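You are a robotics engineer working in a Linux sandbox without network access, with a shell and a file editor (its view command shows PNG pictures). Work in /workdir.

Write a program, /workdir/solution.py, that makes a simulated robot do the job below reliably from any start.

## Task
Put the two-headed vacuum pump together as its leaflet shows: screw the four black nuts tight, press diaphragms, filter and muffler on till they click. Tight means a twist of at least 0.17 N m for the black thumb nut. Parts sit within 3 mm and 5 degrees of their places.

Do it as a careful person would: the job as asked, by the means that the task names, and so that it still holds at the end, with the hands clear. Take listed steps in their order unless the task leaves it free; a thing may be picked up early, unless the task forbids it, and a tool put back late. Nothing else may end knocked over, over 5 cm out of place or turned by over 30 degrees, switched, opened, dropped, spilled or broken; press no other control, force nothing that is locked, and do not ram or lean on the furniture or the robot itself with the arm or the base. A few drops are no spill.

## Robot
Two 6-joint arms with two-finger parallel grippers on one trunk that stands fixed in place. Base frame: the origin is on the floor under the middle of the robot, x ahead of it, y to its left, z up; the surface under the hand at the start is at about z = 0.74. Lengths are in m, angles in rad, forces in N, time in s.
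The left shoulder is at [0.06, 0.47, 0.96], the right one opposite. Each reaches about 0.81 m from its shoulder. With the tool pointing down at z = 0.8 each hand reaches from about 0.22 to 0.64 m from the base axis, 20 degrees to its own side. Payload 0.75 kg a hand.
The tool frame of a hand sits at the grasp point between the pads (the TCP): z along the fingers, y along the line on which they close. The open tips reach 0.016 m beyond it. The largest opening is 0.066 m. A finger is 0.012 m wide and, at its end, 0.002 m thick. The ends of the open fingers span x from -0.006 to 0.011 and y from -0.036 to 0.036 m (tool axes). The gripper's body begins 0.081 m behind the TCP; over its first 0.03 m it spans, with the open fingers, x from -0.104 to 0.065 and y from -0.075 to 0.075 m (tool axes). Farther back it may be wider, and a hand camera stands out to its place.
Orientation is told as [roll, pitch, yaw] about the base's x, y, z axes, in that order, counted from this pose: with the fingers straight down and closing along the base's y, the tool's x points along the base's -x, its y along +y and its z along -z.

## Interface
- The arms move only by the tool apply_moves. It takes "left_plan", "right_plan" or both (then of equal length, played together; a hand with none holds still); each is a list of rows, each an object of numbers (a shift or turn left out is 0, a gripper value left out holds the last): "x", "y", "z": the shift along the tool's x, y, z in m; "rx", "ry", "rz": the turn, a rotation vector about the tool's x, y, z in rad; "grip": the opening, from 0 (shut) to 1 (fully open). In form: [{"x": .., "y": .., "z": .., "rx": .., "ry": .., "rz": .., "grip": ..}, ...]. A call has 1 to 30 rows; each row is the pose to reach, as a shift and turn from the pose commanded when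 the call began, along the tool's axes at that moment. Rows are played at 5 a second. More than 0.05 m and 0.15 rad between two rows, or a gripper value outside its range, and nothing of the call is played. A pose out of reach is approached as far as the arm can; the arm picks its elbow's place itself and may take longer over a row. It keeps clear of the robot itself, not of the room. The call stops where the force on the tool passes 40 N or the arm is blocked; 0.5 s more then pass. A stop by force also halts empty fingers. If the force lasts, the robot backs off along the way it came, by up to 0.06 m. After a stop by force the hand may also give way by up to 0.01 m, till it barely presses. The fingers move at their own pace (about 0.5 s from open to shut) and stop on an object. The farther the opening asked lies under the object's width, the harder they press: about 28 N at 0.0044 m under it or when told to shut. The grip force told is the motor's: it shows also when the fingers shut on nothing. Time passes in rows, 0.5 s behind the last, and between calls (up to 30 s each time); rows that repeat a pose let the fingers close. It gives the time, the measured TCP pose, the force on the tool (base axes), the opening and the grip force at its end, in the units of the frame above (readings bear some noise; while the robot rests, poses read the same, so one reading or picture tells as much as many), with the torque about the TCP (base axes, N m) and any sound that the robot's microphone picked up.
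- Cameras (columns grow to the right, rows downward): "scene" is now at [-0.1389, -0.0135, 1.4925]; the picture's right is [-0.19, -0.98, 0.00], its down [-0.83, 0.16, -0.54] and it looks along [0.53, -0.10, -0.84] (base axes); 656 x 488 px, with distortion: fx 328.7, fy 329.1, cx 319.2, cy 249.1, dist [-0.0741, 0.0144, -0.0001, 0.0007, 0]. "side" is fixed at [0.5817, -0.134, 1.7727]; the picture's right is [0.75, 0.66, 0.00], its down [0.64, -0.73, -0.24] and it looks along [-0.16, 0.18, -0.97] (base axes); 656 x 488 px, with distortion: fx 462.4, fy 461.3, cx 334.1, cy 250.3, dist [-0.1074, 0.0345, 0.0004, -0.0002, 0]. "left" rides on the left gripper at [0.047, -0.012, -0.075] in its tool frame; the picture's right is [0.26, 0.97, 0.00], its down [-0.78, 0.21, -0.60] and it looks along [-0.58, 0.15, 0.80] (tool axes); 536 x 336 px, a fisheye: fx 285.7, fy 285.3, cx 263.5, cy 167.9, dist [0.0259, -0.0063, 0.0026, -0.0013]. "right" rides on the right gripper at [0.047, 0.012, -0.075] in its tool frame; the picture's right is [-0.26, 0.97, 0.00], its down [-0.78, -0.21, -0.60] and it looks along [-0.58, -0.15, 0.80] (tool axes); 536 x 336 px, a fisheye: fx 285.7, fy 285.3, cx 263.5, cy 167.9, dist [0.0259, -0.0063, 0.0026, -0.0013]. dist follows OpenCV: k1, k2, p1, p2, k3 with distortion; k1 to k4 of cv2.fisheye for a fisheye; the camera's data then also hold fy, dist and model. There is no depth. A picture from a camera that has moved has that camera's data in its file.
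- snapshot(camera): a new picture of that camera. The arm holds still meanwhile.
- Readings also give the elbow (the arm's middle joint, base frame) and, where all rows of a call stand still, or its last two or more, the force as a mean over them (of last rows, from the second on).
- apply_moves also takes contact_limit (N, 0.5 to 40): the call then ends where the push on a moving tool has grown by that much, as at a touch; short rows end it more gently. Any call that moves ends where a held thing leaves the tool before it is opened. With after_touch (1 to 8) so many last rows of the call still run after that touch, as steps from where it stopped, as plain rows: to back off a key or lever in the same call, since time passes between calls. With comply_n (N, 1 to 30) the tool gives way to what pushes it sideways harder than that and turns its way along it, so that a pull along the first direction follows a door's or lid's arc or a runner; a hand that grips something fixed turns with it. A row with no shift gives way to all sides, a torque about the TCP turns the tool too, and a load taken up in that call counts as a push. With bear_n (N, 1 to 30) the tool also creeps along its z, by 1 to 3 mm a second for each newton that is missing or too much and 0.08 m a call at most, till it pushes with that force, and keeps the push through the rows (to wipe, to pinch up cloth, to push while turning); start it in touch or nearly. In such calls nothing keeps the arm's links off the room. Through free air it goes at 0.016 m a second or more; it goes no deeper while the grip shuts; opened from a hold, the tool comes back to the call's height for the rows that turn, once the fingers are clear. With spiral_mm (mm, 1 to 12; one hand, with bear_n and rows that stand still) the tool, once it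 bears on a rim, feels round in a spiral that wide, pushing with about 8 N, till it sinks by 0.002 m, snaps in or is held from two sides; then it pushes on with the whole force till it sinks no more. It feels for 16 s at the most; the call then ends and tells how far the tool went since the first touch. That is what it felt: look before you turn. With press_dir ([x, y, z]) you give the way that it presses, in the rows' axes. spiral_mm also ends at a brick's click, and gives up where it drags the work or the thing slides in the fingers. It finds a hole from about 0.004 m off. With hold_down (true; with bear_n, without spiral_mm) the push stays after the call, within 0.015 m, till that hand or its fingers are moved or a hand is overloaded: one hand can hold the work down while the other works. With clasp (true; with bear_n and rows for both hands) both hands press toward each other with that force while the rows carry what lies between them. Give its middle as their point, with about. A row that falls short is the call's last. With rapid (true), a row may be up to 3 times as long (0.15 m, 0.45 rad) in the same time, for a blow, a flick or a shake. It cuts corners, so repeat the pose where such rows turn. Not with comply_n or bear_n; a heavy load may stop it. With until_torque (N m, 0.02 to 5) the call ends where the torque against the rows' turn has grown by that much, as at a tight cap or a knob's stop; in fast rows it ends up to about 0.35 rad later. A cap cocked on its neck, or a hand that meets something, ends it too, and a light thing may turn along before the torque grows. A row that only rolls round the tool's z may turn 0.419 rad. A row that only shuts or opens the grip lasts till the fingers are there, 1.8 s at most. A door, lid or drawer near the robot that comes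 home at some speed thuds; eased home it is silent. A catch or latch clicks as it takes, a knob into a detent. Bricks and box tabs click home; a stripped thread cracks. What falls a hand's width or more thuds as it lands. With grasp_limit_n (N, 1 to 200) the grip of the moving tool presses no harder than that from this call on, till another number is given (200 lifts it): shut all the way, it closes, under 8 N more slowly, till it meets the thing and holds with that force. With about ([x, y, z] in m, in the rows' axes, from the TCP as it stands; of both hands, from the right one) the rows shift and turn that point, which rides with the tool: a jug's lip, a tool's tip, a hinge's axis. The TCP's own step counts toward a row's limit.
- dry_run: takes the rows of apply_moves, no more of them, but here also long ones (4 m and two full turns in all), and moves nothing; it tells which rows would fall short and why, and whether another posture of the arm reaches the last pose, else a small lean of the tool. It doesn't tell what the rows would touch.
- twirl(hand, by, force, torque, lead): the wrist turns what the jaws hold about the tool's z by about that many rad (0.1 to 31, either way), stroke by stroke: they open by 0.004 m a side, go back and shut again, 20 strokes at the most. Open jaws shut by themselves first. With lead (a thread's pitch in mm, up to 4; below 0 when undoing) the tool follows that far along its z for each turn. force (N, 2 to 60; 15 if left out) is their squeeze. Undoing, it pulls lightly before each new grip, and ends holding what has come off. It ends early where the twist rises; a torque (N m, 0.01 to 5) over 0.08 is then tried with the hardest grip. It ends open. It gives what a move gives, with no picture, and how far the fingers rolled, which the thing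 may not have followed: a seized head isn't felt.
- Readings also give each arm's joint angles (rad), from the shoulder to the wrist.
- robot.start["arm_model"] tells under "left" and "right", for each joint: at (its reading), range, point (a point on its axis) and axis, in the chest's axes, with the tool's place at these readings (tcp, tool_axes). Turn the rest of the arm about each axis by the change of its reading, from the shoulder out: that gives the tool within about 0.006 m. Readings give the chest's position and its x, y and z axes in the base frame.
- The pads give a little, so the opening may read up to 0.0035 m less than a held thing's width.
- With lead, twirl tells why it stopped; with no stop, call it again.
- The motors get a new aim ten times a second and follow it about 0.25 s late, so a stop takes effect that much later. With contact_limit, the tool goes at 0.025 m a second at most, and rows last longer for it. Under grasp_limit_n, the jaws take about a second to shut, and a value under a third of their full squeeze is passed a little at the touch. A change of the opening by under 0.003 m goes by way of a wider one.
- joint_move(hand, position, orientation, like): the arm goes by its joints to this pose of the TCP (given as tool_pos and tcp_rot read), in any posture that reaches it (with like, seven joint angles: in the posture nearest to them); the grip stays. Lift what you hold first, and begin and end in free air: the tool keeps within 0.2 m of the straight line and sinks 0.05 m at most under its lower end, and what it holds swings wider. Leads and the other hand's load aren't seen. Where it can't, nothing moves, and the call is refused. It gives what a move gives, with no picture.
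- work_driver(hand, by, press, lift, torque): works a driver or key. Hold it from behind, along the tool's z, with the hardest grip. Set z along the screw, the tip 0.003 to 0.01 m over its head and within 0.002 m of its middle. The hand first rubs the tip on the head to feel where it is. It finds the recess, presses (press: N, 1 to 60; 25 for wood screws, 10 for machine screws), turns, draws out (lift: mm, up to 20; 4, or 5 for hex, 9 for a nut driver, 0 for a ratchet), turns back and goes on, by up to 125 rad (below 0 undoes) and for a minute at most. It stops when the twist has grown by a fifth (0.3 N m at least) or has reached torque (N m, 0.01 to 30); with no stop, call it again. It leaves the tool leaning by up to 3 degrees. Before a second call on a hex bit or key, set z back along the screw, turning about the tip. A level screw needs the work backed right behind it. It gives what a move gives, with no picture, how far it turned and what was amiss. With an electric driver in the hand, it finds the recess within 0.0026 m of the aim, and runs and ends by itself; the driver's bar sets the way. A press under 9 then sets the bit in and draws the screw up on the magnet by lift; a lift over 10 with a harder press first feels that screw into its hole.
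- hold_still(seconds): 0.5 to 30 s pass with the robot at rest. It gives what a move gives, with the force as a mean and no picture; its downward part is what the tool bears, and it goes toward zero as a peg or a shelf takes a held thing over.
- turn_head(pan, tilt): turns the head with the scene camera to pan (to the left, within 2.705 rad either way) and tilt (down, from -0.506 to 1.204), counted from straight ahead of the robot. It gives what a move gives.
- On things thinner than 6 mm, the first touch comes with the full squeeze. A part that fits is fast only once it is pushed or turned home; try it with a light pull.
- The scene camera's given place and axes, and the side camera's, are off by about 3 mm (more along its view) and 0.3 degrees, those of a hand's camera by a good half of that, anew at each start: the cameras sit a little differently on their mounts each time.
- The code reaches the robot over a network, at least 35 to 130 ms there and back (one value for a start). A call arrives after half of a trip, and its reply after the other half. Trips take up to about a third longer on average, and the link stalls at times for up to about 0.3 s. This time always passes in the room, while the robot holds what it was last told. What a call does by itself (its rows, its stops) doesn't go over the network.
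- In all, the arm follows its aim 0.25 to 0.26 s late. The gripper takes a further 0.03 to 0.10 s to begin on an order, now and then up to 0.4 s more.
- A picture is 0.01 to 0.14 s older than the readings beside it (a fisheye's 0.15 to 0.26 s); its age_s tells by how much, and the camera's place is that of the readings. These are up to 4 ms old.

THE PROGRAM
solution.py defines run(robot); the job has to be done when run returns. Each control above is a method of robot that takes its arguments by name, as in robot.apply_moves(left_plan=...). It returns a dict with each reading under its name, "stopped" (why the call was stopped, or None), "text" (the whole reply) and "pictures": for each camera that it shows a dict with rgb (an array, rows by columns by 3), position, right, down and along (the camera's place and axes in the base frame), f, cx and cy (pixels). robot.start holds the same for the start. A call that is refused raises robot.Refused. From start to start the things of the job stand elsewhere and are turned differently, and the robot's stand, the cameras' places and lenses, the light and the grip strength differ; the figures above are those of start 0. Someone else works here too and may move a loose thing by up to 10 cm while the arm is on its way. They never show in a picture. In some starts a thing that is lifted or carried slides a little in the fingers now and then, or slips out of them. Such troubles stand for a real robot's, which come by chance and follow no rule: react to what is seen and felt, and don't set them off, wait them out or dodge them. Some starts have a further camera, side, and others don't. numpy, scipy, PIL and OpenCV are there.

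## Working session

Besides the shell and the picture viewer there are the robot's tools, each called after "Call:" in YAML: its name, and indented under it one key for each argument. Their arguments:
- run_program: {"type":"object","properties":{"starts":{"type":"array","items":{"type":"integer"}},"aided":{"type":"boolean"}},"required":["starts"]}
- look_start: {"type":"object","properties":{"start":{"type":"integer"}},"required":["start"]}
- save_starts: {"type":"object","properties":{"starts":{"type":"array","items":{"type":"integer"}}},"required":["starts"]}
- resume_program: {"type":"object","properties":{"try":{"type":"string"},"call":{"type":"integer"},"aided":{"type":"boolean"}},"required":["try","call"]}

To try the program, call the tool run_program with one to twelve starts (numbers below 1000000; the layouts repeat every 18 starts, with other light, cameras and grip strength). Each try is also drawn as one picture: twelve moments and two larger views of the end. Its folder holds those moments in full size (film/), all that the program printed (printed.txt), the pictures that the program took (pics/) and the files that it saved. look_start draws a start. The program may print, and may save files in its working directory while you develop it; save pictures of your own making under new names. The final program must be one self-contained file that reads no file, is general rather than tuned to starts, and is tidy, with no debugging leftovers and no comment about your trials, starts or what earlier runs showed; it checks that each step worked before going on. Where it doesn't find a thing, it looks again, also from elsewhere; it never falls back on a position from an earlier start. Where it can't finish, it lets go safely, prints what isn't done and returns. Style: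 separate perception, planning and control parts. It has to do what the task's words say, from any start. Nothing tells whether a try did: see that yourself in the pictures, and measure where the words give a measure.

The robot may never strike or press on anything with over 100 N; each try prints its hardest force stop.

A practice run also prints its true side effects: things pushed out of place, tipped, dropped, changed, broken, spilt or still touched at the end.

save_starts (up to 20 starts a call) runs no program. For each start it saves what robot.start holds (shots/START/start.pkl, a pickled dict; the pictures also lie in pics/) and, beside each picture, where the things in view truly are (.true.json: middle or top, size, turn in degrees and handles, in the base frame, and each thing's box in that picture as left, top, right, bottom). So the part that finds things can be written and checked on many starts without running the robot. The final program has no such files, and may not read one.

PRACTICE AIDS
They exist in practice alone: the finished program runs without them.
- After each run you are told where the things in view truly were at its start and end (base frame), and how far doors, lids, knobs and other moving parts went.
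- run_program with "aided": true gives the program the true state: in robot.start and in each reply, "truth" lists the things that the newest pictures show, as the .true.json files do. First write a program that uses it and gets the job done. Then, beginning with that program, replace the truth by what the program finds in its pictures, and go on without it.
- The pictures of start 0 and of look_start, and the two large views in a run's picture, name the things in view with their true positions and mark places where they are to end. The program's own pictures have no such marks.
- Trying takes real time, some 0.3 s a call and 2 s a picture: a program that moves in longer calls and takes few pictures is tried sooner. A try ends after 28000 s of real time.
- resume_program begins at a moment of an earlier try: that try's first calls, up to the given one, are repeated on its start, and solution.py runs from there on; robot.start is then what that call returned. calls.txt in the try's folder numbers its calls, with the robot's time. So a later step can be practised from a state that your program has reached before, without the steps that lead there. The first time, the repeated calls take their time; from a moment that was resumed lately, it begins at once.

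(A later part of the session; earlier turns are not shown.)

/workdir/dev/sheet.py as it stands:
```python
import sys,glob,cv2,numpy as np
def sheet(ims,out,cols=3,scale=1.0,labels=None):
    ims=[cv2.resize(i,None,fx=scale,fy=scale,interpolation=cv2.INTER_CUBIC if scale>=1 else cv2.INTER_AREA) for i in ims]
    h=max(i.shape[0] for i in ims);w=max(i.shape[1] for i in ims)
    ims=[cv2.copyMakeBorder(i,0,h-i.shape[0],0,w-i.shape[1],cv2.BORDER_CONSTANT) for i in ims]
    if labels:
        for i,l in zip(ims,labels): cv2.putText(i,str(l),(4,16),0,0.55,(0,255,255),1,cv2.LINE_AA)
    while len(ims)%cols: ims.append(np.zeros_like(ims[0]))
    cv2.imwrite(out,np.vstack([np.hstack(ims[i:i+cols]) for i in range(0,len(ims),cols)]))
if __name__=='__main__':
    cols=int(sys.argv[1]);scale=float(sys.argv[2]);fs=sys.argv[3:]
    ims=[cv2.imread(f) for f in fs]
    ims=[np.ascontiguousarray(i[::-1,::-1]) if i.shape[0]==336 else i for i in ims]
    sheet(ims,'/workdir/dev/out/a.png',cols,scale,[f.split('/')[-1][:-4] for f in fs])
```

```bash
cd /workdir; cat src/h_job*; cat dev/devlog.py dev/build.py dev/ck.py dev/base.py dev/tools.py dev/t_seek.py
```

```text
# ======================================================================
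# The job
# ======================================================================

LIGHT_GRIP = 22 * MM
CLICK_FORCES = (4, 8, 13, 18)


class Job(Handler):
    """Fits the parts in the leaflet's order. filled holds the part at each seat, done the seats that are finished."""

    def __init__(self, robot):
        super().__init__(robot)
        self.filled, self.done, self.plan = {}, [], None

    def enter(self, arm, plan, seat):
        """Brings the held part over what guides it, and lowers it till it is caught there. Returns where it belongs."""
        item, yaw = plan.item, plan.goal.yaw - self.bench.drive.pose.yaw

        def goal():
            return self.bench.drive.pose @ seat.pose @ level((0, 0, 0), yaw)

        def tool_at(height):
            return goal().shifted(height * UP) @ item.pose.inv

        def caught():
            return arm.clicked or item.place.p[2] - goal().p[2] < seat.mouth - 2.5 * MM

        self.travel(arm, tool_at(seat.mouth + HOVER))
        for _ in range(4):
            self.check_load(arm, plan)
            item.play = HELD
            arm.glide(tool_at(seat.mouth + 4 * MM), 0.03, lead_in=1, rest=1)
            self.check_load(arm, plan, (4, 2))
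            if self.bench.astray:
                raise Trouble("the pump drive is no longer where it was")
            arm.settle(tool_at(seat.mouth + 3 * MM), FINE, item.pose.p)
            arm.glide(tool_at(seat.mouth - 2.5 * MM), 0.015, free=False, lead_in=1)
            arm.press(3)
            for reach in (1.5 * MM, 3 * MM):
                if not caught():
                    arm.feel_round(item.pose.p, goal().p, reach)
            if caught():
                return goal()
            arm.press(0, 2)
            arm.glide(tool_at(seat.mouth + 9 * MM), 0.04, free=False, lead_in=1, rest=1)
            item.play = JOSTLED
        raise Trouble(f"the {seat.name} does not go on")

    def press_home(self, arm, item, seat, goal):
        """Pushes the held part down its guide: till it rests, or ever harder till it clicks."""
        def home():
            return arm.clicked if seat.way == "clicked" else item.place.p[2] - goal.p[2] < 2 * MM

        for force in CLICK_FORCES if seat.way == "clicked" else (4, 7):
            if not home():
                arm.glide(goal @ item.pose.inv, 0.03, free=False, rest=1, push=arm.yielding(-force * UP))
        if not home():
            arm.press(6)
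            arm.feel_round(item.pose.p, goal.p, 1.5 * MM)

    def mount(self, arm, plan, seat):
        item, arm.sounds = plan.item, ""
        goal = self.enter(arm, plan, seat)
        if seat.way == "screwed":
            goal = goal.shifted(THREAD * UP)
        else:
            self.press_home(arm, item, seat, goal)
        self.let_go(arm, plan, self.bench.drive, PLACED, 1.5)
        item.pose = self.bench.drive.pose.inv @ goal
        like = Likeness(self.back_off(arm, item), item, self.bench.items)
        if not arm.clicked and item.support < 0.5 and like.seen > 0.3 and like.inside < 0.45:
            self.bench.items.remove(item)
            raise Trouble(f"the {seat.name} fell off")
        self.filled[seat] = item

    def fill(self, seat):
        """Gets a part to this seat, in as many carries as it takes."""
        place = self.bench.drive.pose(seat.pose.p * [1, 3, 1])
        for _ in range(10):
            parts = sorted(self.find(seat.kind), key=lambda item: np.linalg.norm(item.place.p - place))
            plan = next(filter(None, (plan_fetch(self.bench, item, seat, self.models) for item in parts)), None)
            if plan is None:
                raise Trouble(f"no {seat.kind.name} is to be had for the {seat.name}")
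            try:
                self.carry_out(plan, seat)
            except Trouble as trouble:
                print(f"{seat.name}: {trouble}; trying again")
                self.free_hand(plan)
                if self.bench.missing() or self.bench.astray:
                    self.overlook()
            if seat in self.filled:
                return
        raise Trouble(f"the {seat.name} could not be fitted")

    def carry_out(self, plan, seat):
        arm, self.plan = self.arm_for(plan), plan
        if plan.item is self.bench.drive:
            return self.shift_drive(arm, plan)
        self.take(arm, plan)
        arm.glide(arm.tool.pose.shifted(0.015 * UP), 0.06, lead_in=1, rest=1)
        self.check_load(arm, plan)
        if plan.is_relay:
            self.lay_down(arm, plan, plan.goal)
        else:
            self.mount(arm, plan, seat)

    def push_on(self, seat, touch):
        """Pushes a part down with the closed fingertips. Returns whether they find it at its seat."""
        item = self.filled[seat]
        plan = plan_push(self.bench, item, touch, self.models)
        if plan is None:
            return False
        arm = self.arm_for(plan)
        arm.sounds = ""

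        def tool_at(height):
            return level([*item.place.p[:2], TABLE + seat.pose.p[2] + height], item.place.yaw) @ plan.grip

        def home():
            return arm.clicked if seat.way == "clicked" else arm.tool.pose.p[2] - tool_at(0).p[2] < 1.5 * MM

        self.travel(arm, tool_at(seat.mouth + 0.015), 0.0)
        self.look(arm, at=item)
        arm.glide(tool_at(0), 0.02, free=False, lead_in=1)
        for force in CLICK_FORCES if seat.way == "clicked" else (4, 7):
            if force == 4 or not home():
                arm.press(force)
            if force < 10 and not home():
                arm.feel_round(PAD, tool_at(0)(PAD), 1.5 * MM)
        seated = home()
        self.back_off(arm, item)
        return seated

    def secure(self, seat):
        """Checks that a part which was laid or pressed on is at its seat, and else pushes it there."""
        item = self.filled[seat]
        seen = item.support > 0.6 and item.pose.p[2] - seat.pose.p[2] < 1.8 * MM and item.pose.lean < 0.04
        if self.busy.clicked if seat.way == "clicked" else seen:
            return
        for _ in range(2):
            if all([self.push_on(seat, touch) for touch in item.kind.touches]):
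                return
        raise Trouble(f"the {seat.name} does not sit")

    def stroke(self, arm, strokes, nut, headings, grip, pace):
        """Swings the open fingers back round the nut, shuts them to grip and turns; headings are of these three stops."""
        back, on = [list(a + (b - a) * eased(int(abs(b - a) / step) + 2))
                    for a, b, step in zip(headings, headings[1:], (0.39, pace))]
        free, holding = [headings[0]] + back, [headings[1]] * (1 if grip else 4) + on
        done = arm.trace([strokes.tool_at(nut, heading) for heading in free + holding], free=False, rapid=True,
                         opening=[NUT.holds[0].opening] * len(free) + [grip] * len(holding),
                         push=np.outer([0] * (len(free + holding) - len(on)) + [1] * len(on), arm.yielding(-1.5 * UP)))
        if not done:
            raise Trouble("the hand was stopped in turning a nut")

    def screw_down(self, seat):
        """Spins a nut down with a light grip, then turns it with the hardest till the fingers slip round it."""
        nut = self.filled[seat]
        strokes = plan_strokes(self.bench, nut, self.models)
        if strokes is None:
            raise Trouble(f"there is no room to turn the {seat.name}")
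        arm, first, last, nut.play = self.arm_for(strokes), strokes.first, strokes.last, THREADED
        self.close_in(arm, nut, nut.place.inv @ strokes.tool_at(nut, first), NUT.holds[0].opening)
        for count in range(int(2 * np.pi * THREAD / PITCH / (0.93 * (first - last))) + 1):
            self.stroke(arm, strokes, nut, (last if count else first, first, last), LIGHT_GRIP, 0.3)
            if count % 5 == 0:
                self.look(arm)
        middle, swing, twists = (first + last) / 2, min((first - last) / 2, 0.5), [0.0, 0.0, 0.0]
        while len(twists) < 30 and np.median(twists[-3:]) < TIGHT:
            self.look(arm)
            self.stroke(arm, strokes, nut, (last, middle + swing, middle - swing), 0.0, 0.1)
            last = middle - swing
            twists.append(arm.twist)
        arm.grip(NUT.holds[0].opening)
        self.back_off(arm, nut)
        if np.median(twists[-3:]) < TIGHT or nut.pose.p[2] - seat.pose.p[2] > 2.5 * MM:
            raise Trouble(f"the {seat.name} does not get tight")

    def assemble(self):
        if self.scene is None:
            self.get_ready()
        for seat in SEATS:
            if seat not in self.filled:
                self.fill(seat)
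            if seat not in self.done:
                if seat.way == "screwed":
                    self.screw_down(seat)
                else:
                    self.secure(seat)
                self.filled[seat].play = FITTED
                self.done.append(seat)
        self.use(None)

    def give_up(self):
        """Puts down what is held, as far as that can be done, and clears the hands."""
        for step in (lambda: self.busy and self.free_hand(self.plan), lambda: self.use(None)):
            try:
                step()
            except (Trouble, self.robot.Refused) as trouble:
                print(f"While letting go: {trouble}.")


def run(robot):
    job = Job(robot)
    try:
        job.assemble()
    except (Trouble, robot.Refused) as trouble:
        print(f"Stopped: {trouble}.")
        job.give_up()
    left = [seat.name for seat in SEATS if seat not in job.done]
    print("Not done: " + ", ".join(left) + "." if left else "The pump is put together.")

import io,traceback
class Spy:
    """counts calls, keeps replies"""
    def __init__(s,robot,n=0): s._r=robot; s.start=robot.start; s.Refused=robot.Refused; s.n=n; s.truth=robot.start.get('truth'); s.t=0; s.last=None; s.w0=time.time()
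    def __getattr__(s,name):
        f=getattr(s._r,name)
        def call(**kw):
            r=f(**kw); s.n+=1
            if name!='snapshot':
                s.t=r['time_s']; s.last=r
                ex=[l for l in r['text'].split('\n') if l and not l.startswith(('time_s','left_','right_','chest','head','left joints','right joints','stops so far'))]
                if ex or r['stopped']: print(f'   ! call {s.n} t={s.t}',r['stopped'],ex)
            if r.get('truth'): s.truth=r['truth']
            return r
        return call
def things(job):
    T=job.robot.truth; return (T['things'] if isinstance(T,dict) else T) or []
def true_rel(job,item):
    T=things(job); D=[t for t in T if t['name']=='pump drive']; C=[t for t in T if t['name']==item.kind.name]
    if not D or not C: return ''
    d=true_pose(D[0]); est=job.bench.drive.place.inv@item.place
    t=min(C,key=lambda t:np.linalg.norm((d.inv@true_pose(t)).p-est.p)); r=d.inv@true_pose(t)
    return f"TRUE {(r.p*1e3).round(0)} yaw {np.degrees(r.yaw):.0f} tilt {t['tilt']} h{(t['foot_top_z'][1]-t['foot_top_z'][0])*1e3:.0f}"
_look=Job.look
def look(self,arm,*a,**kw):
    JOB[0]=self
    b=arm.tool.pose; before=list(self.bench.items); t0=time.process_time()
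    v=_look(self,arm,*a,**kw); n=self.robot.n; items=self.bench.items
    cv2.imwrite(f'v{n:04d}.jpg',overlay(v,items,1.5),[cv2.IMWRITE_JPEG_QUALITY,85])
    held=[i for i in items if i.parent is arm.tool or i.play is PLACED or i.play is THREADED]
    print(f' look v{n:04d} t{self.robot.t} {arm.side[0]} B{self.bench.backing():.2f} jump',mm6(b.step_to(arm.tool.pose)),' '.join(f'{i.kind.name.split()[-1][:4]}{i.edges}:{i.support:.1f}' for i in items if i.edges>25 and (i.support<.7 or i in held)),
          *[f'| grip {mm6(np.r_[i.pose.p,0,0,0])[:3] if i.parent is arm.tool else ""} at {mm6(Pose().step_to(self.bench.drive.place.inv@i.place))} {true_rel(self,i)}' for i in held],
          *[f'| NEW {i.kind.name} {i.place.p[:2]*1e3}' for i in items if i not in before],*[f'| GONE {i.kind.name} {i.place.p[:2]*1e3}' for i in before if i not in items],flush=True)
    return v
Job.look=look
_overlook=Job.overlook
def overlook(self):
    _overlook(self); cv2.imwrite(f'v{self.robot.n:04d}.jpg',overlay(self.bench.overview,self.bench.items,2))
    print(f' overlook v{self.robot.n:04d}',[(i.kind.name[-6:],*(i.place.p[:2]*1e3).round().tolist()) for i in self.bench.items],'missing',[k.name for k in self.bench.missing()],flush=True)
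Job.overlook=overlook
def spy_on(name):
    f=getattr(Arm,name)
    def g(self,*a,**k):
        r=f(self,*a,**k); job=JOB[0]; it=job.load(self)
        if it or name!='settle': print(f'    {name} c{job.robot.n}',(a[-1] if name=='feel_round' else a[0]) if name!='settle' else r,(job.bench.drive.place.inv(it.place.p if it else self.tool.pose(HEEL))*1e3).round(1),'F',self.wrench[:3].round())
        return r
    setattr(Arm,name,g)
JOB=[None]
for _n in ('press','feel_round','settle'): spy_on(_n)
_assemble=Job.assemble
_follow=Arm.follow
def follow(self,path,**kw):
    q0=self.q
    r=_follow(self,path,**kw)
    if VERBOSE[0]: print(f'    c{self.robot.n} {self.side[0]} n{len(path)} dq',((path[-1]-q0)*1e3).round(0),'miss',((path[-1]-self.q)*1e3).round(1),mm6(self.reading.step_to(self.model.forward(path[-1])[0]))[:3],'F',self.wrench,self.opening)
    return r
Arm.follow=follow
VERBOSE=[0]
def named():
    g=globals(); D={id(v):('g',k) for k,v in g.items() if isinstance(v,(type,Kind,np.ndarray)) and getattr(v,'__module__',None) in (g['__name__'],None)}
    D.update({id(s):('s',s.name) for s in SEATS}); D.update({id(k.shape):('h',k.name) for k in KINDS.values()})
    return D
def checkpoint(job,tag):
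    D=named()
    class P(pickle.Pickler):
        def persistent_id(s,o): return ('r',) if o is job.robot else D.get(id(o))
    n=job.robot.n
    with open(f'ck{n:04d}.pkl','wb') as f: P(f).dump((job,n))
    print(f'== CHECKPOINT {n} t{job.robot.t} cpu{time.process_time():.0f} wall{time.time()-job.robot.w0:.0f} {tag}',flush=True)
def restore(path,robot):
    class U(pickle.Unpickler):
        def persistent_load(s,i): return robot if i[0]=='r' else globals()[i[1]] if i[0]=='g' else KINDS[i[1]].shape if i[0]=='h' else [x for x in SEATS if x.name==i[1]][0]
    job,robot.n=U(open(path,'rb')).load()
    for arm in job.arms:
        if arm.side+'_tool_pos' in robot.start:
            arm.take_in(robot.start); arm.order=arm.q+arm.lag(arm.q).mean(0); arm.adrift=True; arm.push=np.zeros(6)
    return job
_carry=Job.carry_out
def carry_out(self,plan,seat):
    checkpoint(self,f'{seat.name}: {plan.item.kind.name} from {(plan.item.place.p[:2]*1e3).round()} {"LR"[plan.model is self.arms[1].model]} cost {plan.cost:.0f} tilt {180-np.degrees(plan.grip.lean):.0f} hold {plan.item.kind.holds.index(plan.hold)} to {(plan.goal.p*1e3).round()}')
    return _carry(self,plan,seat)
Job.carry_out=carry_out
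_screw=Job.screw_down
def screw_down(self,seat):
    checkpoint(self,'screw '+seat.name); return _screw(self,seat)
Job.screw_down=screw_down
_secure=Job.secure
def secure(self,seat):
    checkpoint(self,'secure '+seat.name); return _secure(self,seat)
Job.secure=secure
_push=Job.push_on
def push_on(self,seat,touch):
    print('PUSH_ON',seat.name,touch.at); r=_push(self,seat,touch); print('PUSH_ON ->',r); return r
Job.push_on=push_on
_stroke=Job.stroke
def stroke(self,arm,strokes,nut,H,grip,pace):
    _stroke(self,arm,strokes,nut,H,grip,pace)
    T=things(self); C=[t for t in T if 'nut' in t['name']]
    t=min(C,key=lambda t:np.linalg.norm(np.array(t['centre'])-nut.place.p)) if C else None
    print(f'  stroke c{self.robot.n} {arm.side[0]} {np.degrees(H[1]-H[2]):.0f} tilt{180-np.degrees(strokes.grip.lean):.0f} g{grip*1e3:.0f} w{arm.opening*1e3:.1f} sq{arm.squeeze} twist {arm.twist:.2f} miss',mm6(arm.miss(strokes.tool_at(nut,H[2]),PAD))[:3],t and (t['foot_top_z'][0],t['yaw'],t['tilt']),flush=True)
Job.stroke=stroke
_seek=Bench.seek_drive
def seek_drive(self,view,*a):
    p,b=self.drive.pose,self.backing(); _seek(self,view,*a); print(f'  SEEK {b:.2f} -> {self.backing():.2f}',mm6(p.step_to(self.drive.pose)))
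Bench.seek_drive=seek_drive
_run=run
def run(robot):
    robot=Spy(robot)
    if RESUME:
        job=restore(RESUME,robot); Job.__init__=lambda self,r:self.__dict__.update(job.__dict__)
    _run(robot)
    print('END calls',robot.n,'t',robot.t,'cpu',time.process_time())
RESUME=None
import sys,glob
src=''.join(open(f).read() for f in sorted(glob.glob('/workdir/src/*.py')))
if len(sys.argv)>1:
    src+='\n\n'+open('/workdir/dev/tools.py').read()+''.join(open('/workdir/dev/'+f).read() for f in sys.argv[1:])
open('/workdir/solution.py','w').write(src)
compile(src,'solution.py','exec')
# load a checkpoint offline:  job=load('runs/.../ck0207.pkl')
exec(open('/workdir/dev/base.py').read())
def load(path):
    class U(pickle.Unpickler):
        def persistent_load(s,i): return None if i[0]=='r' else globals()[i[1]] if i[0]=='g' else KINDS[i[1]].shape if i[0]=='h' else [x for x in SEATS if x.name==i[1]][0]
        def find_class(s,m,n):
            return globals()[n] if n in globals() and not m.startswith(('numpy','builtins')) else super().find_class(m,n)
    return U(open(path,'rb')).load()[0]
import glob,pickle,sys,json,time,os
sys.path.insert(0,'/workdir/dev')
for _f in sorted(glob.glob('/workdir/src/*.py')): exec(compile(open(_f).read(),_f,'exec'))
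exec(compile(open('/workdir/dev/tools.py').read(),'tools.py','exec'))
import glob,pickle,sys,json,time,os
sys.path.insert(0,'/workdir/dev')
from sheet import sheet
np.set_printoptions(precision=2,suppress=True,linewidth=190)
def overlay(view,items,scale=1):
    im=cv2.resize(view.rgb[:,:,::-1].astype(np.uint8),None,fx=scale,fy=scale,interpolation=cv2.INTER_CUBIC)
    E=Edges(view,items)
    o,w=E.match(2)
    for p,a,b in zip(E.pixels,o,w):
        c=(0,255,255) if b>0.2 and abs(a)<1 else (255,0,255)
        cv2.circle(im,tuple(np.round(((p+.5)*scale-.5)*16).astype(int)),int(8*min(scale,2)),c,-1,cv2.LINE_AA,4)
    return np.ascontiguousarray(im[::-1,::-1]) if view.lens.fisheye else im
KINDS={k.name:k for k in (DRIVE,PLATE,BLUE_HEAD,RED_HEAD,PIPE,DIAPHRAGM,NUT,FILTER,MUFFLER)}
def true_pose(t): return level([t['centre'][0],t['centre'][1],t['foot_top_z'][0]],np.radians(t['yaw']+90))
def mm6(v): return np.r_[v[:3]*1e3,np.degrees(v[3:])].round(1)
def start_of(n): return pickle.load(open(f'/workdir/shots/{n}/start.pkl','rb'))
def truth_of(n):
    T={}
    for f in glob.glob(f'/workdir/shots/{n}/pics/*.true.json'):
        for t in json.load(open(f))['things']: T[t['name'],tuple(t['centre'])]=t
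    return list(T.values())
exec(open('/workdir/dev/ck.py').read())
def pic(run,n):
    f=[f for f in glob.glob(f'/workdir/runs/{run}/pics/{n:03d}_*.json')][0]
    d=json.load(open(f)); d['rgb']=cv2.imread(f[:-5]+'.png')[:,:,::-1]; return d
```

```bash
cd /workdir; cp -r src src_old4; python3 dev/build.py devlog.py && python3 -c "import ast;ast.parse(open('solution.py').read())"
```

```text
(no output)
```

Call:
run_program:
  starts: [0,13]
  aided: true

```text
start 0: the program ran to its end; ended at 1071 s after 570 calls; force stops 8, the hardest at 40 N; side effects: none; picture: runs/022_start0/film.png
truly, at the start (base frame, m): valve plate middle [0.576, 0.18, 0.745], turned -80.0 degrees; blue pump head middle [0.501, -0.281, 0.752], turned -69.0 degrees; valve plate middle [0.539, -0.185, 0.745], turned -87.0 degrees; red pump head middle [0.451, 0.224, 0.752], turned -92.0 degrees; link pipe middle [0.443, -0.018, 0.753], turned -90.0 degrees; pump diaphragm middle [0.668, 0.145, 0.747], turned -90.0 degrees; black thumb nut middle [0.367, 0.07, 0.747], turned -114.0 degrees; black thumb nut middle [0.449, 0.145, 0.747], turned -57.0 degrees; pump diaphragm middle [0.662, -0.094, 0.747], turned -116.0 degrees; black thumb nut middle [0.361, -0.104, 0.747], turned -77.0 degrees; black thumb nut middle [0.425, -0.155, 0.747], turned -90.0 degrees; inlet filter middle [0.649, -0.21, 0.76], turned -104.0 degrees; exhaust muffler middle [0.664, 0.228, 0.755], turned -58.0 degrees; pump drive middle [0.54, -0.025, 0.79], turned -90.0 degrees
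truly, at the end (base frame, m): valve plate middle [0.509, 0.06, 0.811], turned -86.0 degrees; blue pump head middle [0.509, 0.059, 0.828], turned -86.0 degrees; valve plate middle [0.52, -0.079, 0.811], turned -86.0 degrees; red pump head middle [0.519, -0.08, 0.828], turned -84.0 degrees; link pipe middle [0.443, -0.018, 0.753], turned -90.0 degrees; pump diaphragm middle [0.509, 0.06, 0.808], turned -131.0 degrees; black thumb nut middle [0.469, 0.057, 0.835], turned -131.0 degrees; black thumb nut middle [0.549, 0.063, 0.835], turned -63.0 degrees; pump diaphragm middle [0.52, -0.08, 0.808], turned -96.0 degrees; black thumb nut middle [0.361, -0.104, 0.747], turned -77.0 degrees; black thumb nut middle [0.56, -0.077, 0.835], turned -164.0 degrees; inlet filter middle [0.649, -0.21, 0.76], turned -104.0 degrees; exhaust muffler middle [0.664, 0.228, 0.755], turned -58.0 degrees; ejector silencer middle [0.43, -0.575, 0.754], turned -90.0 degrees; cup stem middle [0.56, -0.445, 0.769], turned 90.0 degrees; cup stem middle [0.56, -0.485, 0.769], turned 90.0 degrees
6 r B0.75 jump [-0. -0.  0. -0. -0. -0.] nut37:0.5 | grip  at [ 40.2 -70.   87.7  -0.    0.2  23.9] TRUE [ 41. -70.  88.] yaw -78 tilt 0 h15
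  stroke c549 r 57 tilt28 g0 w22.5 sq28.2 twist 0.07 miss [0.6 0.2 0.4] (0.828, -164.0, 0)
 look v0550 t1023.9 r B0.75 jump [ 0.   0.   0.1 -0.  -0.  -0. ] nut36:0.7 | grip  at [ 40.2 -70.   87.7  -0.    0.2  23.9] TRUE [ 41. -70.  88.] yaw -78 tilt 0 h15
  stroke c551 r 57 tilt28 g0 w22.5 sq28.1 twist 0.15 miss [1.1 0.2 0.6] (0.828, -164.0, 0)
 look v0552 t1029.1 r B0.77 jump [ 0. -0. -0. -0. -0.  0.] nut36:0.6 | grip  at [ 40.2 -70.   87.7  -0.    0.2  23.9] TRUE [ 41. -70.  88.] yaw -78 tilt 0 h15
  stroke c553 r 57 tilt28 g0 w22.5 sq27.7 twist 0.10 miss [0.8 0.  0.9] (0.828, -164.0, 0)
 look v0554 t1034.4 r B0.77 jump [-0. -0. -0. -0.  0. -0.] nut38:0.6 | grip  at [ 40.2 -70.   87.8  -0.    0.2  23.9] TRUE [ 41. -70.  88.] yaw -78 tilt 0 h15
  stroke c555 r 57 tilt28 g0 w22.5 sq28.0 twist 0.07 miss [0.9 0.1 0.3] (0.828, -164.0, 0)
 look v0556 t1039.6 r B0.76 jump [ 0.1 -0.  -0.  -0.  -0.  -0. ] nut37:0.7 | grip  at [ 40.2 -70.   87.7  -0.    0.2  23.9] TRUE [ 41. -70.  88.] yaw -78 tilt 0 h15
  stroke c557 r 57 tilt28 g0 w22.5 sq28.1 twist 0.10 miss [0.9 0.2 0.1] (0.828, -164.0, 0)
 look v0558 t1044.9 r B0.76 jump [-0. -0.  0.  0.  0.  0.] nut37:0.6 | grip  at [ 40.2 -70.   87.7  -0.    0.2  23.9] TRUE [ 41. -70.  88.] yaw -78 tilt 0 h15
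  stroke c559 r 57 tilt28 g0 w22.5 sq27.7 twist 0.13 miss [1.2 0.1 0.3] (0.828, -164.0, 0)
 look v0560 t1050.2 r B0.77 jump [-0. -0.  0.  0.  0.  0.] nut36:0.6 | grip  at [ 40.2 -70.1  87.7  -0.    0.2  23.9] TRUE [ 41. -70.  88.] yaw -78 tilt 0 h15
  stroke c561 r 57 tilt28 g0 w22.4 sq27.4 twist 0.11 miss [1.3 0.3 1.3] (0.828, -164.0, 0)
 look v0562 t1055.5 r B0.76 jump [-0.   0.  -0.1 -0.   0.  -0. ] nut35:0.6 | grip  at [ 40.2 -70.   87.8  -0.    0.2  23.9] TRUE [ 41. -70.  88.] yaw -78 tilt 0 h15
  stroke c563 r 57 tilt28 g0 w22.4 sq28.4 twist 0.10 miss [0.9 0.3 0.5] (0.828, -164.0, 0)
 look v0566 t1064.1 r B0.93 jump [ 0.1  0.1 -0.  -0.   0.  -0.1] nut60:0.9 | grip  at [ 40.2 -70.1  87.4  -0.    0.2  23.9] TRUE [ 41. -70.  88.] yaw -78 tilt 0 h15
Stopped: the far right nut does not get tight.
 look v0569 t1066.8 r B0.93 jump [-0.   0.2 -0.   0.   0.   0. ] nut49:1.0 | grip  at [ 40.2 -70.1  87.2  -0.    0.2  23.9] TRUE [ 41. -70.  88.] yaw -78 tilt 0 h15
Not done: far right nut, near right nut, link pipe, inlet filter, exhaust muffler.
END calls 570 t 1070.5 cpu 85.359288007

start 13: the program ran to its end; ended at 721 s after 409 calls; force stops 5, the hardest at 40 N; side effects: none; picture: runs/022_start13/film.png
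truly, at the start (base frame, m): valve plate middle [0.531, 0.134, 0.745], turned -88.0 degrees; blue pump head middle [0.543, -0.291, 0.752], turned -120.0 degrees; valve plate middle [0.552, -0.192, 0.745], turned -83.0 degrees; red pump head middle [0.574, 0.224, 0.752], turned -102.0 degrees; link pipe middle [0.442, -0.018, 0.753], turned -75.0 degrees; pump diaphragm middle [0.642, 0.139, 0.747], turned -74.0 degrees; black thumb nut middle [0.339, -0.027, 0.747], turned -80.0 degrees; black thumb nut middle [0.326, 0.066, 0.747], turned -106.0 degrees; pump diaphragm middle [0.633, -0.103, 0.747], turned -92.0 degrees; black thumb nut middle [0.384, -0.145, 0.747], turned -105.0 degrees; black thumb nut middle [0.363, -0.084, 0.747], turned -84.0 degrees; inlet filter middle [0.662, -0.223, 0.76], turned -86.0 degrees; exhaust muffler middle [0.695, 0.259, 0.755], turned -93.0 degrees; pump drive middle [0.54, -0.025, 0.79], turned -90.0 degrees
truly, at the end (base frame, m): valve plate middle [0.524, 0.055, 0.811], turned -87.0 degrees; blue pump head middle [0.523, 0.055, 0.828], turned -87.0 degrees; valve plate middle [0.529, -0.085, 0.811], turned -88.0 degrees; red pump head middle [0.529, -0.086, 0.828], turned -88.0 degrees; link pipe middle [0.442, -0.018, 0.753], turned -75.0 degrees; pump diaphragm middle [0.524, 0.055, 0.808], turned -111.0 degrees; black thumb nut middle [0.339, -0.027, 0.747], turned -80.0 degrees; black thumb nut middle [0.564, 0.057, 0.835], turned -159.0 degrees; pump diaphragm middle [0.53, -0.085, 0.808], turned -86.0 degrees; black thumb nut middle [0.384, -0.145, 0.747], turned -105.0 degrees; black thumb nut middle [0.363, -0.084, 0.747], turned -84.0 degrees; inlet filter middle [0.662, -0.223, 0.76], turned -86.0 degrees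; exhaust muffler middle [0.695, 0.259, 0.755], turned -93.0 degrees; ejector silencer middle [0.43, -0.575, 0.754], turned -90.0 degrees; cup stem middle [0.56, -0.445, 0.769], turned 90.0 degrees; cup stem middle [0.56, -0.485, 0.769], turned 90.0 degrees
t40:0.8 | grip  at [ 40.4  70.5  87.7  -0.1   0.1 -24. ] TRUE [40. 70. 88.] yaw -71 tilt 0 h15
  stroke c388 l 57 tilt32 g0 w22.9 sq20.4 twist 0.16 miss [ 0.1 -0.4  1.3] (0.828, -159.0, 0)
 look v0389 t674.2 l B0.82 jump [-0.   0.  -0.1 -0.  -0.  -0. ] nut40:0.9 | grip  at [ 40.4  70.5  87.7  -0.1   0.1 -24. ] TRUE [40. 70. 88.] yaw -71 tilt 0 h15
  stroke c390 l 57 tilt32 g0 w22.9 sq20.8 twist 0.11 miss [ 0.1 -0.   1.1] (0.828, -159.0, 0)
 look v0391 t679.5 l B0.83 jump [ 0. -0. -0. -0. -0.  0.] nut40:0.8 | grip  at [ 40.4  70.5  87.7  -0.1   0.1 -24. ] TRUE [40. 70. 88.] yaw -71 tilt 0 h15
  stroke c392 l 57 tilt32 g0 w22.9 sq20.9 twist 0.07 miss [ 0.3 -0.5  0.5] (0.828, -159.0, 0)
 look v0393 t684.9 l B0.81 jump [-0.   0.1  0.3  0.   0.  -0.1] nut38:0.8 | grip  at [ 40.4  70.5  87.6  -0.1   0.1 -24. ] TRUE [40. 70. 88.] yaw -71 tilt 0 h15
  stroke c394 l 57 tilt32 g0 w22.9 sq21.2 twist 0.14 miss [ 0.3 -0.8  1.6] (0.828, -160.0, 0)
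 look v0395 t690.3 l B0.80 jump [ 0.  -0.1 -0.2  0.  -0.   0. ] nut38:0.9 | grip  at [ 40.4  70.5  87.7  -0.1   0.1 -24. ] TRUE [40. 70. 88.] yaw -72 tilt 0 h15
  stroke c396 l 57 tilt32 g0 w22.9 sq21.1 twist 0.12 miss [ 0.7 -0.7  0.9] (0.828, -159.0, 0)
 look v0397 t695.6 l B0.81 jump [ 0.1  0.   0.   0.  -0.   0. ] nut39:0.9 | grip  at [ 40.4  70.5  87.7  -0.1   0.1 -24. ] TRUE [40. 70. 88.] yaw -71 tilt 0 h15
  stroke c398 l 57 tilt32 g0 w22.9 sq20.8 twist 0.10 miss [ 0.4 -0.7  0.8] (0.828, -159.0, 0)
 look v0399 t700.9 l B0.82 jump [-0. -0.  0. -0.  0. -0.] nut40:0.9 | grip  at [ 40.4  70.5  87.7  -0.1   0.1 -24. ] TRUE [39. 70. 88.] yaw -71 tilt 0 h15
  stroke c400 l 57 tilt32 g0 w22.9 sq20.7 twist 0.18 miss [-0.  -0.5  0.3] (0.828, -159.0, 0)
 look v0401 t706.3 l B0.82 jump [-0.1 -0.   0.  -0.   0.  -0. ] nut40:0.9 | grip  at [ 40.4  70.5  87.7  -0.1   0.1 -24. ] TRUE [39. 70. 88.] yaw -71 tilt 0 h15
  stroke c402 l 57 tilt32 g0 w22.9 sq21.2 twist 0.07 miss [0.1 0.  1.5] (0.828, -159.0, 0)
 look v0405 t714.7 l B0.88 jump [ 0.1  0.3 -0.2 -0.  -0.  -0.1] plat31:0.6 nut61:0.9 | grip  at [ 40.4  70.5  87.4  -0.1   0.1 -24. ] TRUE [39. 71. 88.] yaw -71 tilt 0 h15
Stopped: the far left nut does not get tight.
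 look v0408 t717.4 l B0.88 jump [ 0.   0.3 -0.  -0.  -0.   0. ] plat46:0.7 nut52:1.0 | grip  at [ 40.4  70.5  87.3  -0.1   0.1 -24. ] TRUE [39. 71. 88.] yaw -71 tilt 0 h15
Not done: far left nut, near left nut, far right nut, near right nut, link pipe, inlet filter, exhaust muffler.
END calls 409 t 721.3 cpu 77.551161824
```

```bash
cd /workdir; grep -v -E "^ look|g22" runs/022_start0/printed.txt | cut -c1-170 | head -230
```

```text
 overlook v0007 [(' drive', 540.0, -17.0), (' plate', 540.0, -177.0), (' plate', 575.0, 188.0), ('p head', 502.0, -273.0), ('p head', 449.0, 232.0), ('k pipe', 442.0, -11
== CHECKPOINT 7 t9.2 cpu5 wall10 left diaphragm: pump diaphragm from [665. 154.] L cost 8 tilt 32 hold 0 to [540.  53. 802.]
    settle c32 True [-0.2 70.  70.8] F [-0. -1.  4.]
    press c34 3 [ 0.7 70.3 68. ] F [-11.   8.   9.]
   ! call 35 t=55.6 None ['heard: snap']
    feel_round c35 0.0015 [-0.3 71.2 61.4] F [ 15. -10.   9.]
    press c36 1.5 [-0.4 71.1 61.4] F [-8.  4.  3.]
== CHECKPOINT 39 t59.4 cpu8 wall56 secure left diaphragm
== CHECKPOINT 39 t59.4 cpu14 wall61 right diaphragm: pump drive from [540. -17.] L cost 3 tilt 16 hold 0 to [510.  -2. 740.]
   ! call 49 t=76.3 stopped in row 4 (left hand): the force on the tool passed its limit at 40 N (the readings are from after the stop); the commanded pose is now the mea
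   ! call 50 t=77.7 stopped in row 4 (left hand): the force on the tool passed its limit at 40 N (the readings are from after the stop); the commanded pose is now the mea
   ! call 51 t=79.1 stopped in row 4 (left hand): the force on the tool passed its limit at 40 N (the readings are from after the stop); the commanded pose is now the mea
    press c52 0.0 [0. 0. 0.] F [-18.  18.  -1.]
== CHECKPOINT 55 t83.0 cpu19 wall85 right diaphragm: pump drive from [529. -10.] L cost 2 tilt 12 hold 0 to [510.  -2. 740.]
   ! call 66 t=97.4 stopped in row 4 (left hand): the force on the tool passed its limit at 40 N (the readings are from after the stop); the commanded pose is now the mea
   ! call 67 t=98.7 stopped in row 4 (left hand): the force on the tool passed its limit at 40 N (the readings are from after the stop); the commanded pose is now the mea
   ! call 68 t=100.0 stopped in row 4 (left hand): the force on the tool passed its limit at 40 N (the readings are from after the stop); the commanded pose is now the me
    press c69 0.0 [0. 0. 0.] F [-8.  6.  1.]
== CHECKPOINT 72 t103.8 cpu23 wall106 right diaphragm: pump drive from [522.  -5.] L cost 2 tilt 8 hold 0 to [510.  -2. 740.]
   ! call 82 t=116.9 stopped in row 4 (left hand): the force on the tool passed its limit at 40 N (the readings are from after the stop); the commanded pose is now the me
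   ! call 83 t=118.2 stopped in row 3 (left hand): the force on the tool passed its limit at 40 N (the readings are from after the stop); the commanded pose is now the me
    press c84 0.0 [0. 0. 0.] F [-16.  16.  -3.]
== CHECKPOINT 87 t122.0 cpu38 wall135 right diaphragm: pump diaphragm from [662. -84.] R cost 19 tilt 48 hold 0 to [521. -72. 802.]
    settle c118 False [  1.1 -70.2  70.5] F [2. 1. 4.]
    press c120 3 [ -0.6 -71.1  64.6] F [-1.  1.  5.]
   ! call 121 t=178.8 None ['heard: snap']
    press c122 1.5 [ -0.3 -70.9  60.6] F [-10.  -6.   6.]
== CHECKPOINT 125 t182.6 cpu40 wall185 secure right diaphragm
== CHECKPOINT 125 t182.6 cpu40 wall185 right valve plate: valve plate from [ 540. -177.] R cost 2 tilt 12 hold 0 to [521. -72. 806.]
    settle c147 True [  0.5 -70.3 102.3] F [ 1.  2. -8.]
    press c149 3 [  1.1 -69.5  99.7] F [10. 10. -2.]
    feel_round c150 0.0015 [ -0.  -69.3 100.1] F [17. 15. -1.]
    feel_round c151 0.003 [ -1.  -70.2 102.3] F [-10. -10.  -5.]
    press c152 0 [ -1.1 -69.2 103.6] F [11. 10. -3.]
    settle c158 True [ -0.4 -70.  103.3] F [-1. -2. -7.]
    press c160 3 [ -0.4 -70.2  92.9] F [ 1. -0.  4.]
    press c162 1.5 [  0.2 -70.   65.8] F [-14. -11.   4.]
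== CHECKPOINT 165 t237.8 cpu42 wall232 secure right valve plate
== CHECKPOINT 165 t237.8 cpu42 wall232 left valve plate: valve plate from [574. 188.] L cost 3 tilt 16 hold 0 to [509.  68. 806.]
    settle c185 True [  0.4  70.5 102.6] F [ 1. -1.  2.]
    press c187 3 [-1.3 69.8 92.6] F [-9.  8.  2.]
    press c189 1.5 [-0.3 70.6 66. ] F [ 11. -12.  12.]
== CHECKPOINT 192 t271.6 cpu44 wall262 secure left valve plate
== CHECKPOINT 192 t271.6 cpu47 wall265 red head: red pump head from [448. 231.] L cost 9 tilt 8 hold 0 to [340.   0. 740.]
    press c211 0.0 [-173.3   16.7   -0.5] F [-5.  8.  4.]
== CHECKPOINT 214 t298.7 cpu48 wall293 red head: red pump head from [340.  -1.] R cost 2 tilt 12 hold 0 to [522. -72. 816.]
    settle c235 False [ -0.7 -70.9 100.7] F [15. 14. -7.]
    press c237 3 [ -0.5 -69.7  96.1] F [ 6.  6. -5.]
    press c239 1.5 [ -0.5 -70.2  75.5] F [3. 3. 8.]
== CHECKPOINT 242 t334.2 cpu50 wall330 secure red head
== CHECKPOINT 242 t334.2 cpu53 wall333 blue head: blue pump head from [ 502. -275.] R cost 10 tilt 8 hold 0 to [340. -20. 740.]
    press c261 0.0 [-175.7   -1.1   -0.4] F [0. 0. 8.]
== CHECKPOINT 264 t362.5 cpu54 wall357 blue head: blue pump head from [340. -20.] L cost 3 tilt 20 hold 0 to [509.  68. 816.]
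    settle c285 False [ -0.7  71.  100.9] F [ 10. -11.  -5.]
    press c287 3 [-1.7 71.7 92.2] F [ 2. -4.  4.]
    press c289 1.5 [-0.5 70.8 76.2] F [ 7. -9. 10.]
== CHECKPOINT 292 t399.1 cpu56 wall389 secure blue head
== CHECKPOINT 292 t399.1 cpu57 wall390 far left nut: black thumb nut from [449. 153.] L cost 3 tilt 20 hold 0 to [549.  71. 828.]
    settle c310 True [ 40.   70.3 103. ] F [-5.  4.  3.]
    press c312 3 [40.4 69.5 99.4] F [ 18. -14.  -1.]
    feel_round c313 0.0015 [ 39.2  70.9 100.7] F [ 15. -14.   1.]
    feel_round c314 0.003 [ 38.9  72.7 100.9] F [-2.  1. -1.]
    press c315 0 [39.3 72.3 99.4] F [ 21. -17.  -2.]
    settle c322 False [ 40.9  70.4 103.3] F [ 22. -18.  -2.]
    press c324 3 [40.  71.1 94. ] F [ 2. -2.  5.]
    press c325 1.5 [40.  71.  93.9] F [-13.  11.   1.]
== CHECKPOINT 328 t450.8 cpu59 wall443 screw far left nut
  stroke c364 l 57 tilt32 g0 w23.1 sq28.6 twist 0.12 miss [ 0.7 -0.7  0.2] (0.828, -63.0, 0)
  stroke c366 l 57 tilt32 g0 w23.1 sq27.9 twist 0.10 miss [ 0.2 -0.5 -0.4] (0.828, -63.0, 0)
  stroke c368 l 57 tilt32 g0 w23.1 sq28.1 twist 0.12 miss [ 0.2 -0.6  0.6] (0.828, -64.0, 0)
  stroke c370 l 57 tilt32 g0 w23.1 sq28.0 twist 0.08 miss [ 0.4 -0.2 -1. ] (0.828, -64.0, 0)
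  stroke c372 l 57 tilt32 g0 w23.1 sq28.0 twist 0.17 miss [-0.3 -0.1 -0.3] (0.828, -63.0, 0)
  stroke c374 l 57 tilt32 g0 w23.1 sq28.2 twist 0.23 miss [ 0.3 -0.7  0.4] (0.828, -63.0, 0)
== CHECKPOINT 377 t597.6 cpu65 wall664 near left nut: black thumb nut from [365.  77.] L cost 1 tilt 8 hold 0 to [469.  63. 828.]
    settle c395 True [-39.5  69.9 104.2] F [ 2. -3.  5.]
    press c397 3 [-39.7  70.2  94. ] F [ 2. -1.  6.]
    press c398 1.5 [-39.6  70.2  93.9] F [ 12. -14.  10.]
== CHECKPOINT 401 t624.0 cpu67 wall691 screw near left nut
  stroke c433 l 57 tilt8 g0 w22.9 sq28.1 twist 0.17 miss [0.2 0.1 1.3] (0.828, -128.0, 0)
  stroke c435 l 57 tilt8 g0 w23.0 sq28.1 twist 0.21 miss [ 0.1 -0.7  1.1] (0.828, -130.0, 0)
  stroke c437 l 57 tilt8 g0 w23.0 sq28.4 twist 0.15 miss [ 0.2 -1.   1.4] (0.828, -130.0, 0)
  stroke c439 l 57 tilt8 g0 w23.0 sq28.2 twist 0.12 miss [ 0.1 -0.8  1.2] (0.828, -129.0, 0)
  stroke c441 l 57 tilt8 g0 w23.0 sq27.9 twist 0.17 miss [-0.2 -0.5  1.3] (0.828, -129.0, 0)
  stroke c443 l 57 tilt8 g0 w23.0 sq27.8 twist 0.19 miss [-0.1  0.   0.3] (0.828, -131.0, 0)
== CHECKPOINT 446 t770.9 cpu75 wall875 far right nut: black thumb nut from [ 426. -150.] R cost 3 tilt 20 hold 0 to [562. -68. 828.]
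    settle c468 False [ 39.7 -70.1 106.5] F [-2. -2.  4.]
    press c470 3 [ 39.7 -70.   95.4] F [3. 2. 5.]
    press c471 1.5 [ 39.6 -70.3  93.5] F [-12. -11.   0.]
== CHECKPOINT 474 t807.8 cpu77 wall908 screw far right nut
  stroke c511 r 57 tilt28 g0 w22.7 sq27.8 twist 0.18 miss [ 0.2 -0.1  0.7] (0.828, -160.0, 0)
  stroke c513 r 57 tilt28 g0 w22.5 sq28.0 twist 0.11 miss [ 1.1 -0.2  1.1] (0.828, -165.0, 0)
  stroke c515 r 57 tilt28 g0 w22.5 sq27.8 twist 0.07 miss [ 0.1 -0.1  0.3] (0.828, -164.0, 0)
  stroke c517 r 57 tilt28 g0 w22.5 sq28.0 twist 0.10 miss [ 0.8 -0.1  1.1] (0.828, -164.0, 0)
  stroke c519 r 57 tilt28 g0 w22.4 sq27.9 twist 0.02 miss [1.4 0.2 1.1] (0.828, -164.0, 0)
  stroke c521 r 57 tilt28 g0 w22.4 sq28.0 twist 0.06 miss [ 1.5 -0.2  0.2] (0.828, -164.0, 0)
  stroke c523 r 57 tilt28 g0 w22.4 sq28.1 twist 0.07 miss [ 1.2 -0.2  1. ] (0.828, -164.0, 0)
  stroke c525 r 57 tilt28 g0 w22.5 sq27.9 twist 0.10 miss [1.4 0.1 0.5] (0.828, -164.0, 0)
  stroke c527 r 57 tilt28 g0 w22.5 sq27.8 twist 0.09 miss [1.2 0.1 1.2] (0.828, -164.0, 0)
  stroke c529 r 57 tilt28 g0 w22.5 sq28.0 twist 0.12 miss [ 0.8 -0.   0.5] (0.828, -164.0, 0)
  stroke c531 r 57 tilt28 g0 w22.4 sq27.9 twist 0.10 miss [ 0.6  0.1 -0.1] (0.828, -164.0, 0)
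  stroke c533 r 57 tilt28 g0 w22.5 sq27.7 twist 0.09 miss [ 0.5 -0.1  0.1] (0.828, -164.0, 0)
  stroke c535 r 57 tilt28 g0 w22.5 sq28.7 twist 0.13 miss [0.9 0.1 0.5] (0.828, -164.0, 0)
  stroke c537 r 57 tilt28 g0 w22.5 sq28.4 twist 0.10 miss [ 0.6  0.1 -0.1] (0.828, -164.0, 0)
  stroke c539 r 57 tilt28 g0 w22.4 sq27.9 twist 0.07 miss [ 0.6  0.  -0.6] (0.828, -164.0, 0)
  stroke c541 r 57 tilt28 g0 w22.4 sq28.4 twist 0.07 miss [1.1 0.1 1.1] (0.828, -164.0, 0)
  stroke c543 r 57 tilt28 g0 w22.4 sq28.1 twist 0.07 miss [ 0.6 -0.3  0.1] (0.828, -164.0, 0)
  stroke c545 r 57 tilt28 g0 w22.5 sq28.0 twist 0.03 miss [1.3 0.3 0.3] (0.828, -164.0, 0)
  stroke c547 r 57 tilt28 g0 w22.5 sq28.1 twist 0.13 miss [0.8 0.  0.4] (0.828, -164.0, 0)
  stroke c549 r 57 tilt28 g0 w22.5 sq28.2 twist 0.07 miss [0.6 0.2 0.4] (0.828, -164.0, 0)
  stroke c551 r 57 tilt28 g0 w22.5 sq28.1 twist 0.15 miss [1.1 0.2 0.6] (0.828, -164.0, 0)
  stroke c553 r 57 tilt28 g0 w22.5 sq27.7 twist 0.10 miss [0.8 0.  0.9] (0.828, -164.0, 0)
  stroke c555 r 57 tilt28 g0 w22.5 sq28.0 twist 0.07 miss [0.9 0.1 0.3] (0.828, -164.0, 0)
  stroke c557 r 57 tilt28 g0 w22.5 sq28.1 twist 0.10 miss [0.9 0.2 0.1] (0.828, -164.0, 0)
  stroke c559 r 57 tilt28 g0 w22.5 sq27.7 twist 0.13 miss [1.2 0.1 0.3] (0.828, -164.0, 0)
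  stroke c561 r 57 tilt28 g0 w22.4 sq27.4 twist 0.11 miss [1.3 0.3 1.3] (0.828, -164.0, 0)
  stroke c563 r 57 tilt28 g0 w22.4 sq28.4 twist 0.10 miss [0.9 0.3 0.5] (0.828, -164.0, 0)
Stopped: the far right nut does not get tight.
Not done: far right nut, near right nut, link pipe, inlet filter, exhaust muffler.
END calls 570 t 1070.5 cpu 85.359288007
```

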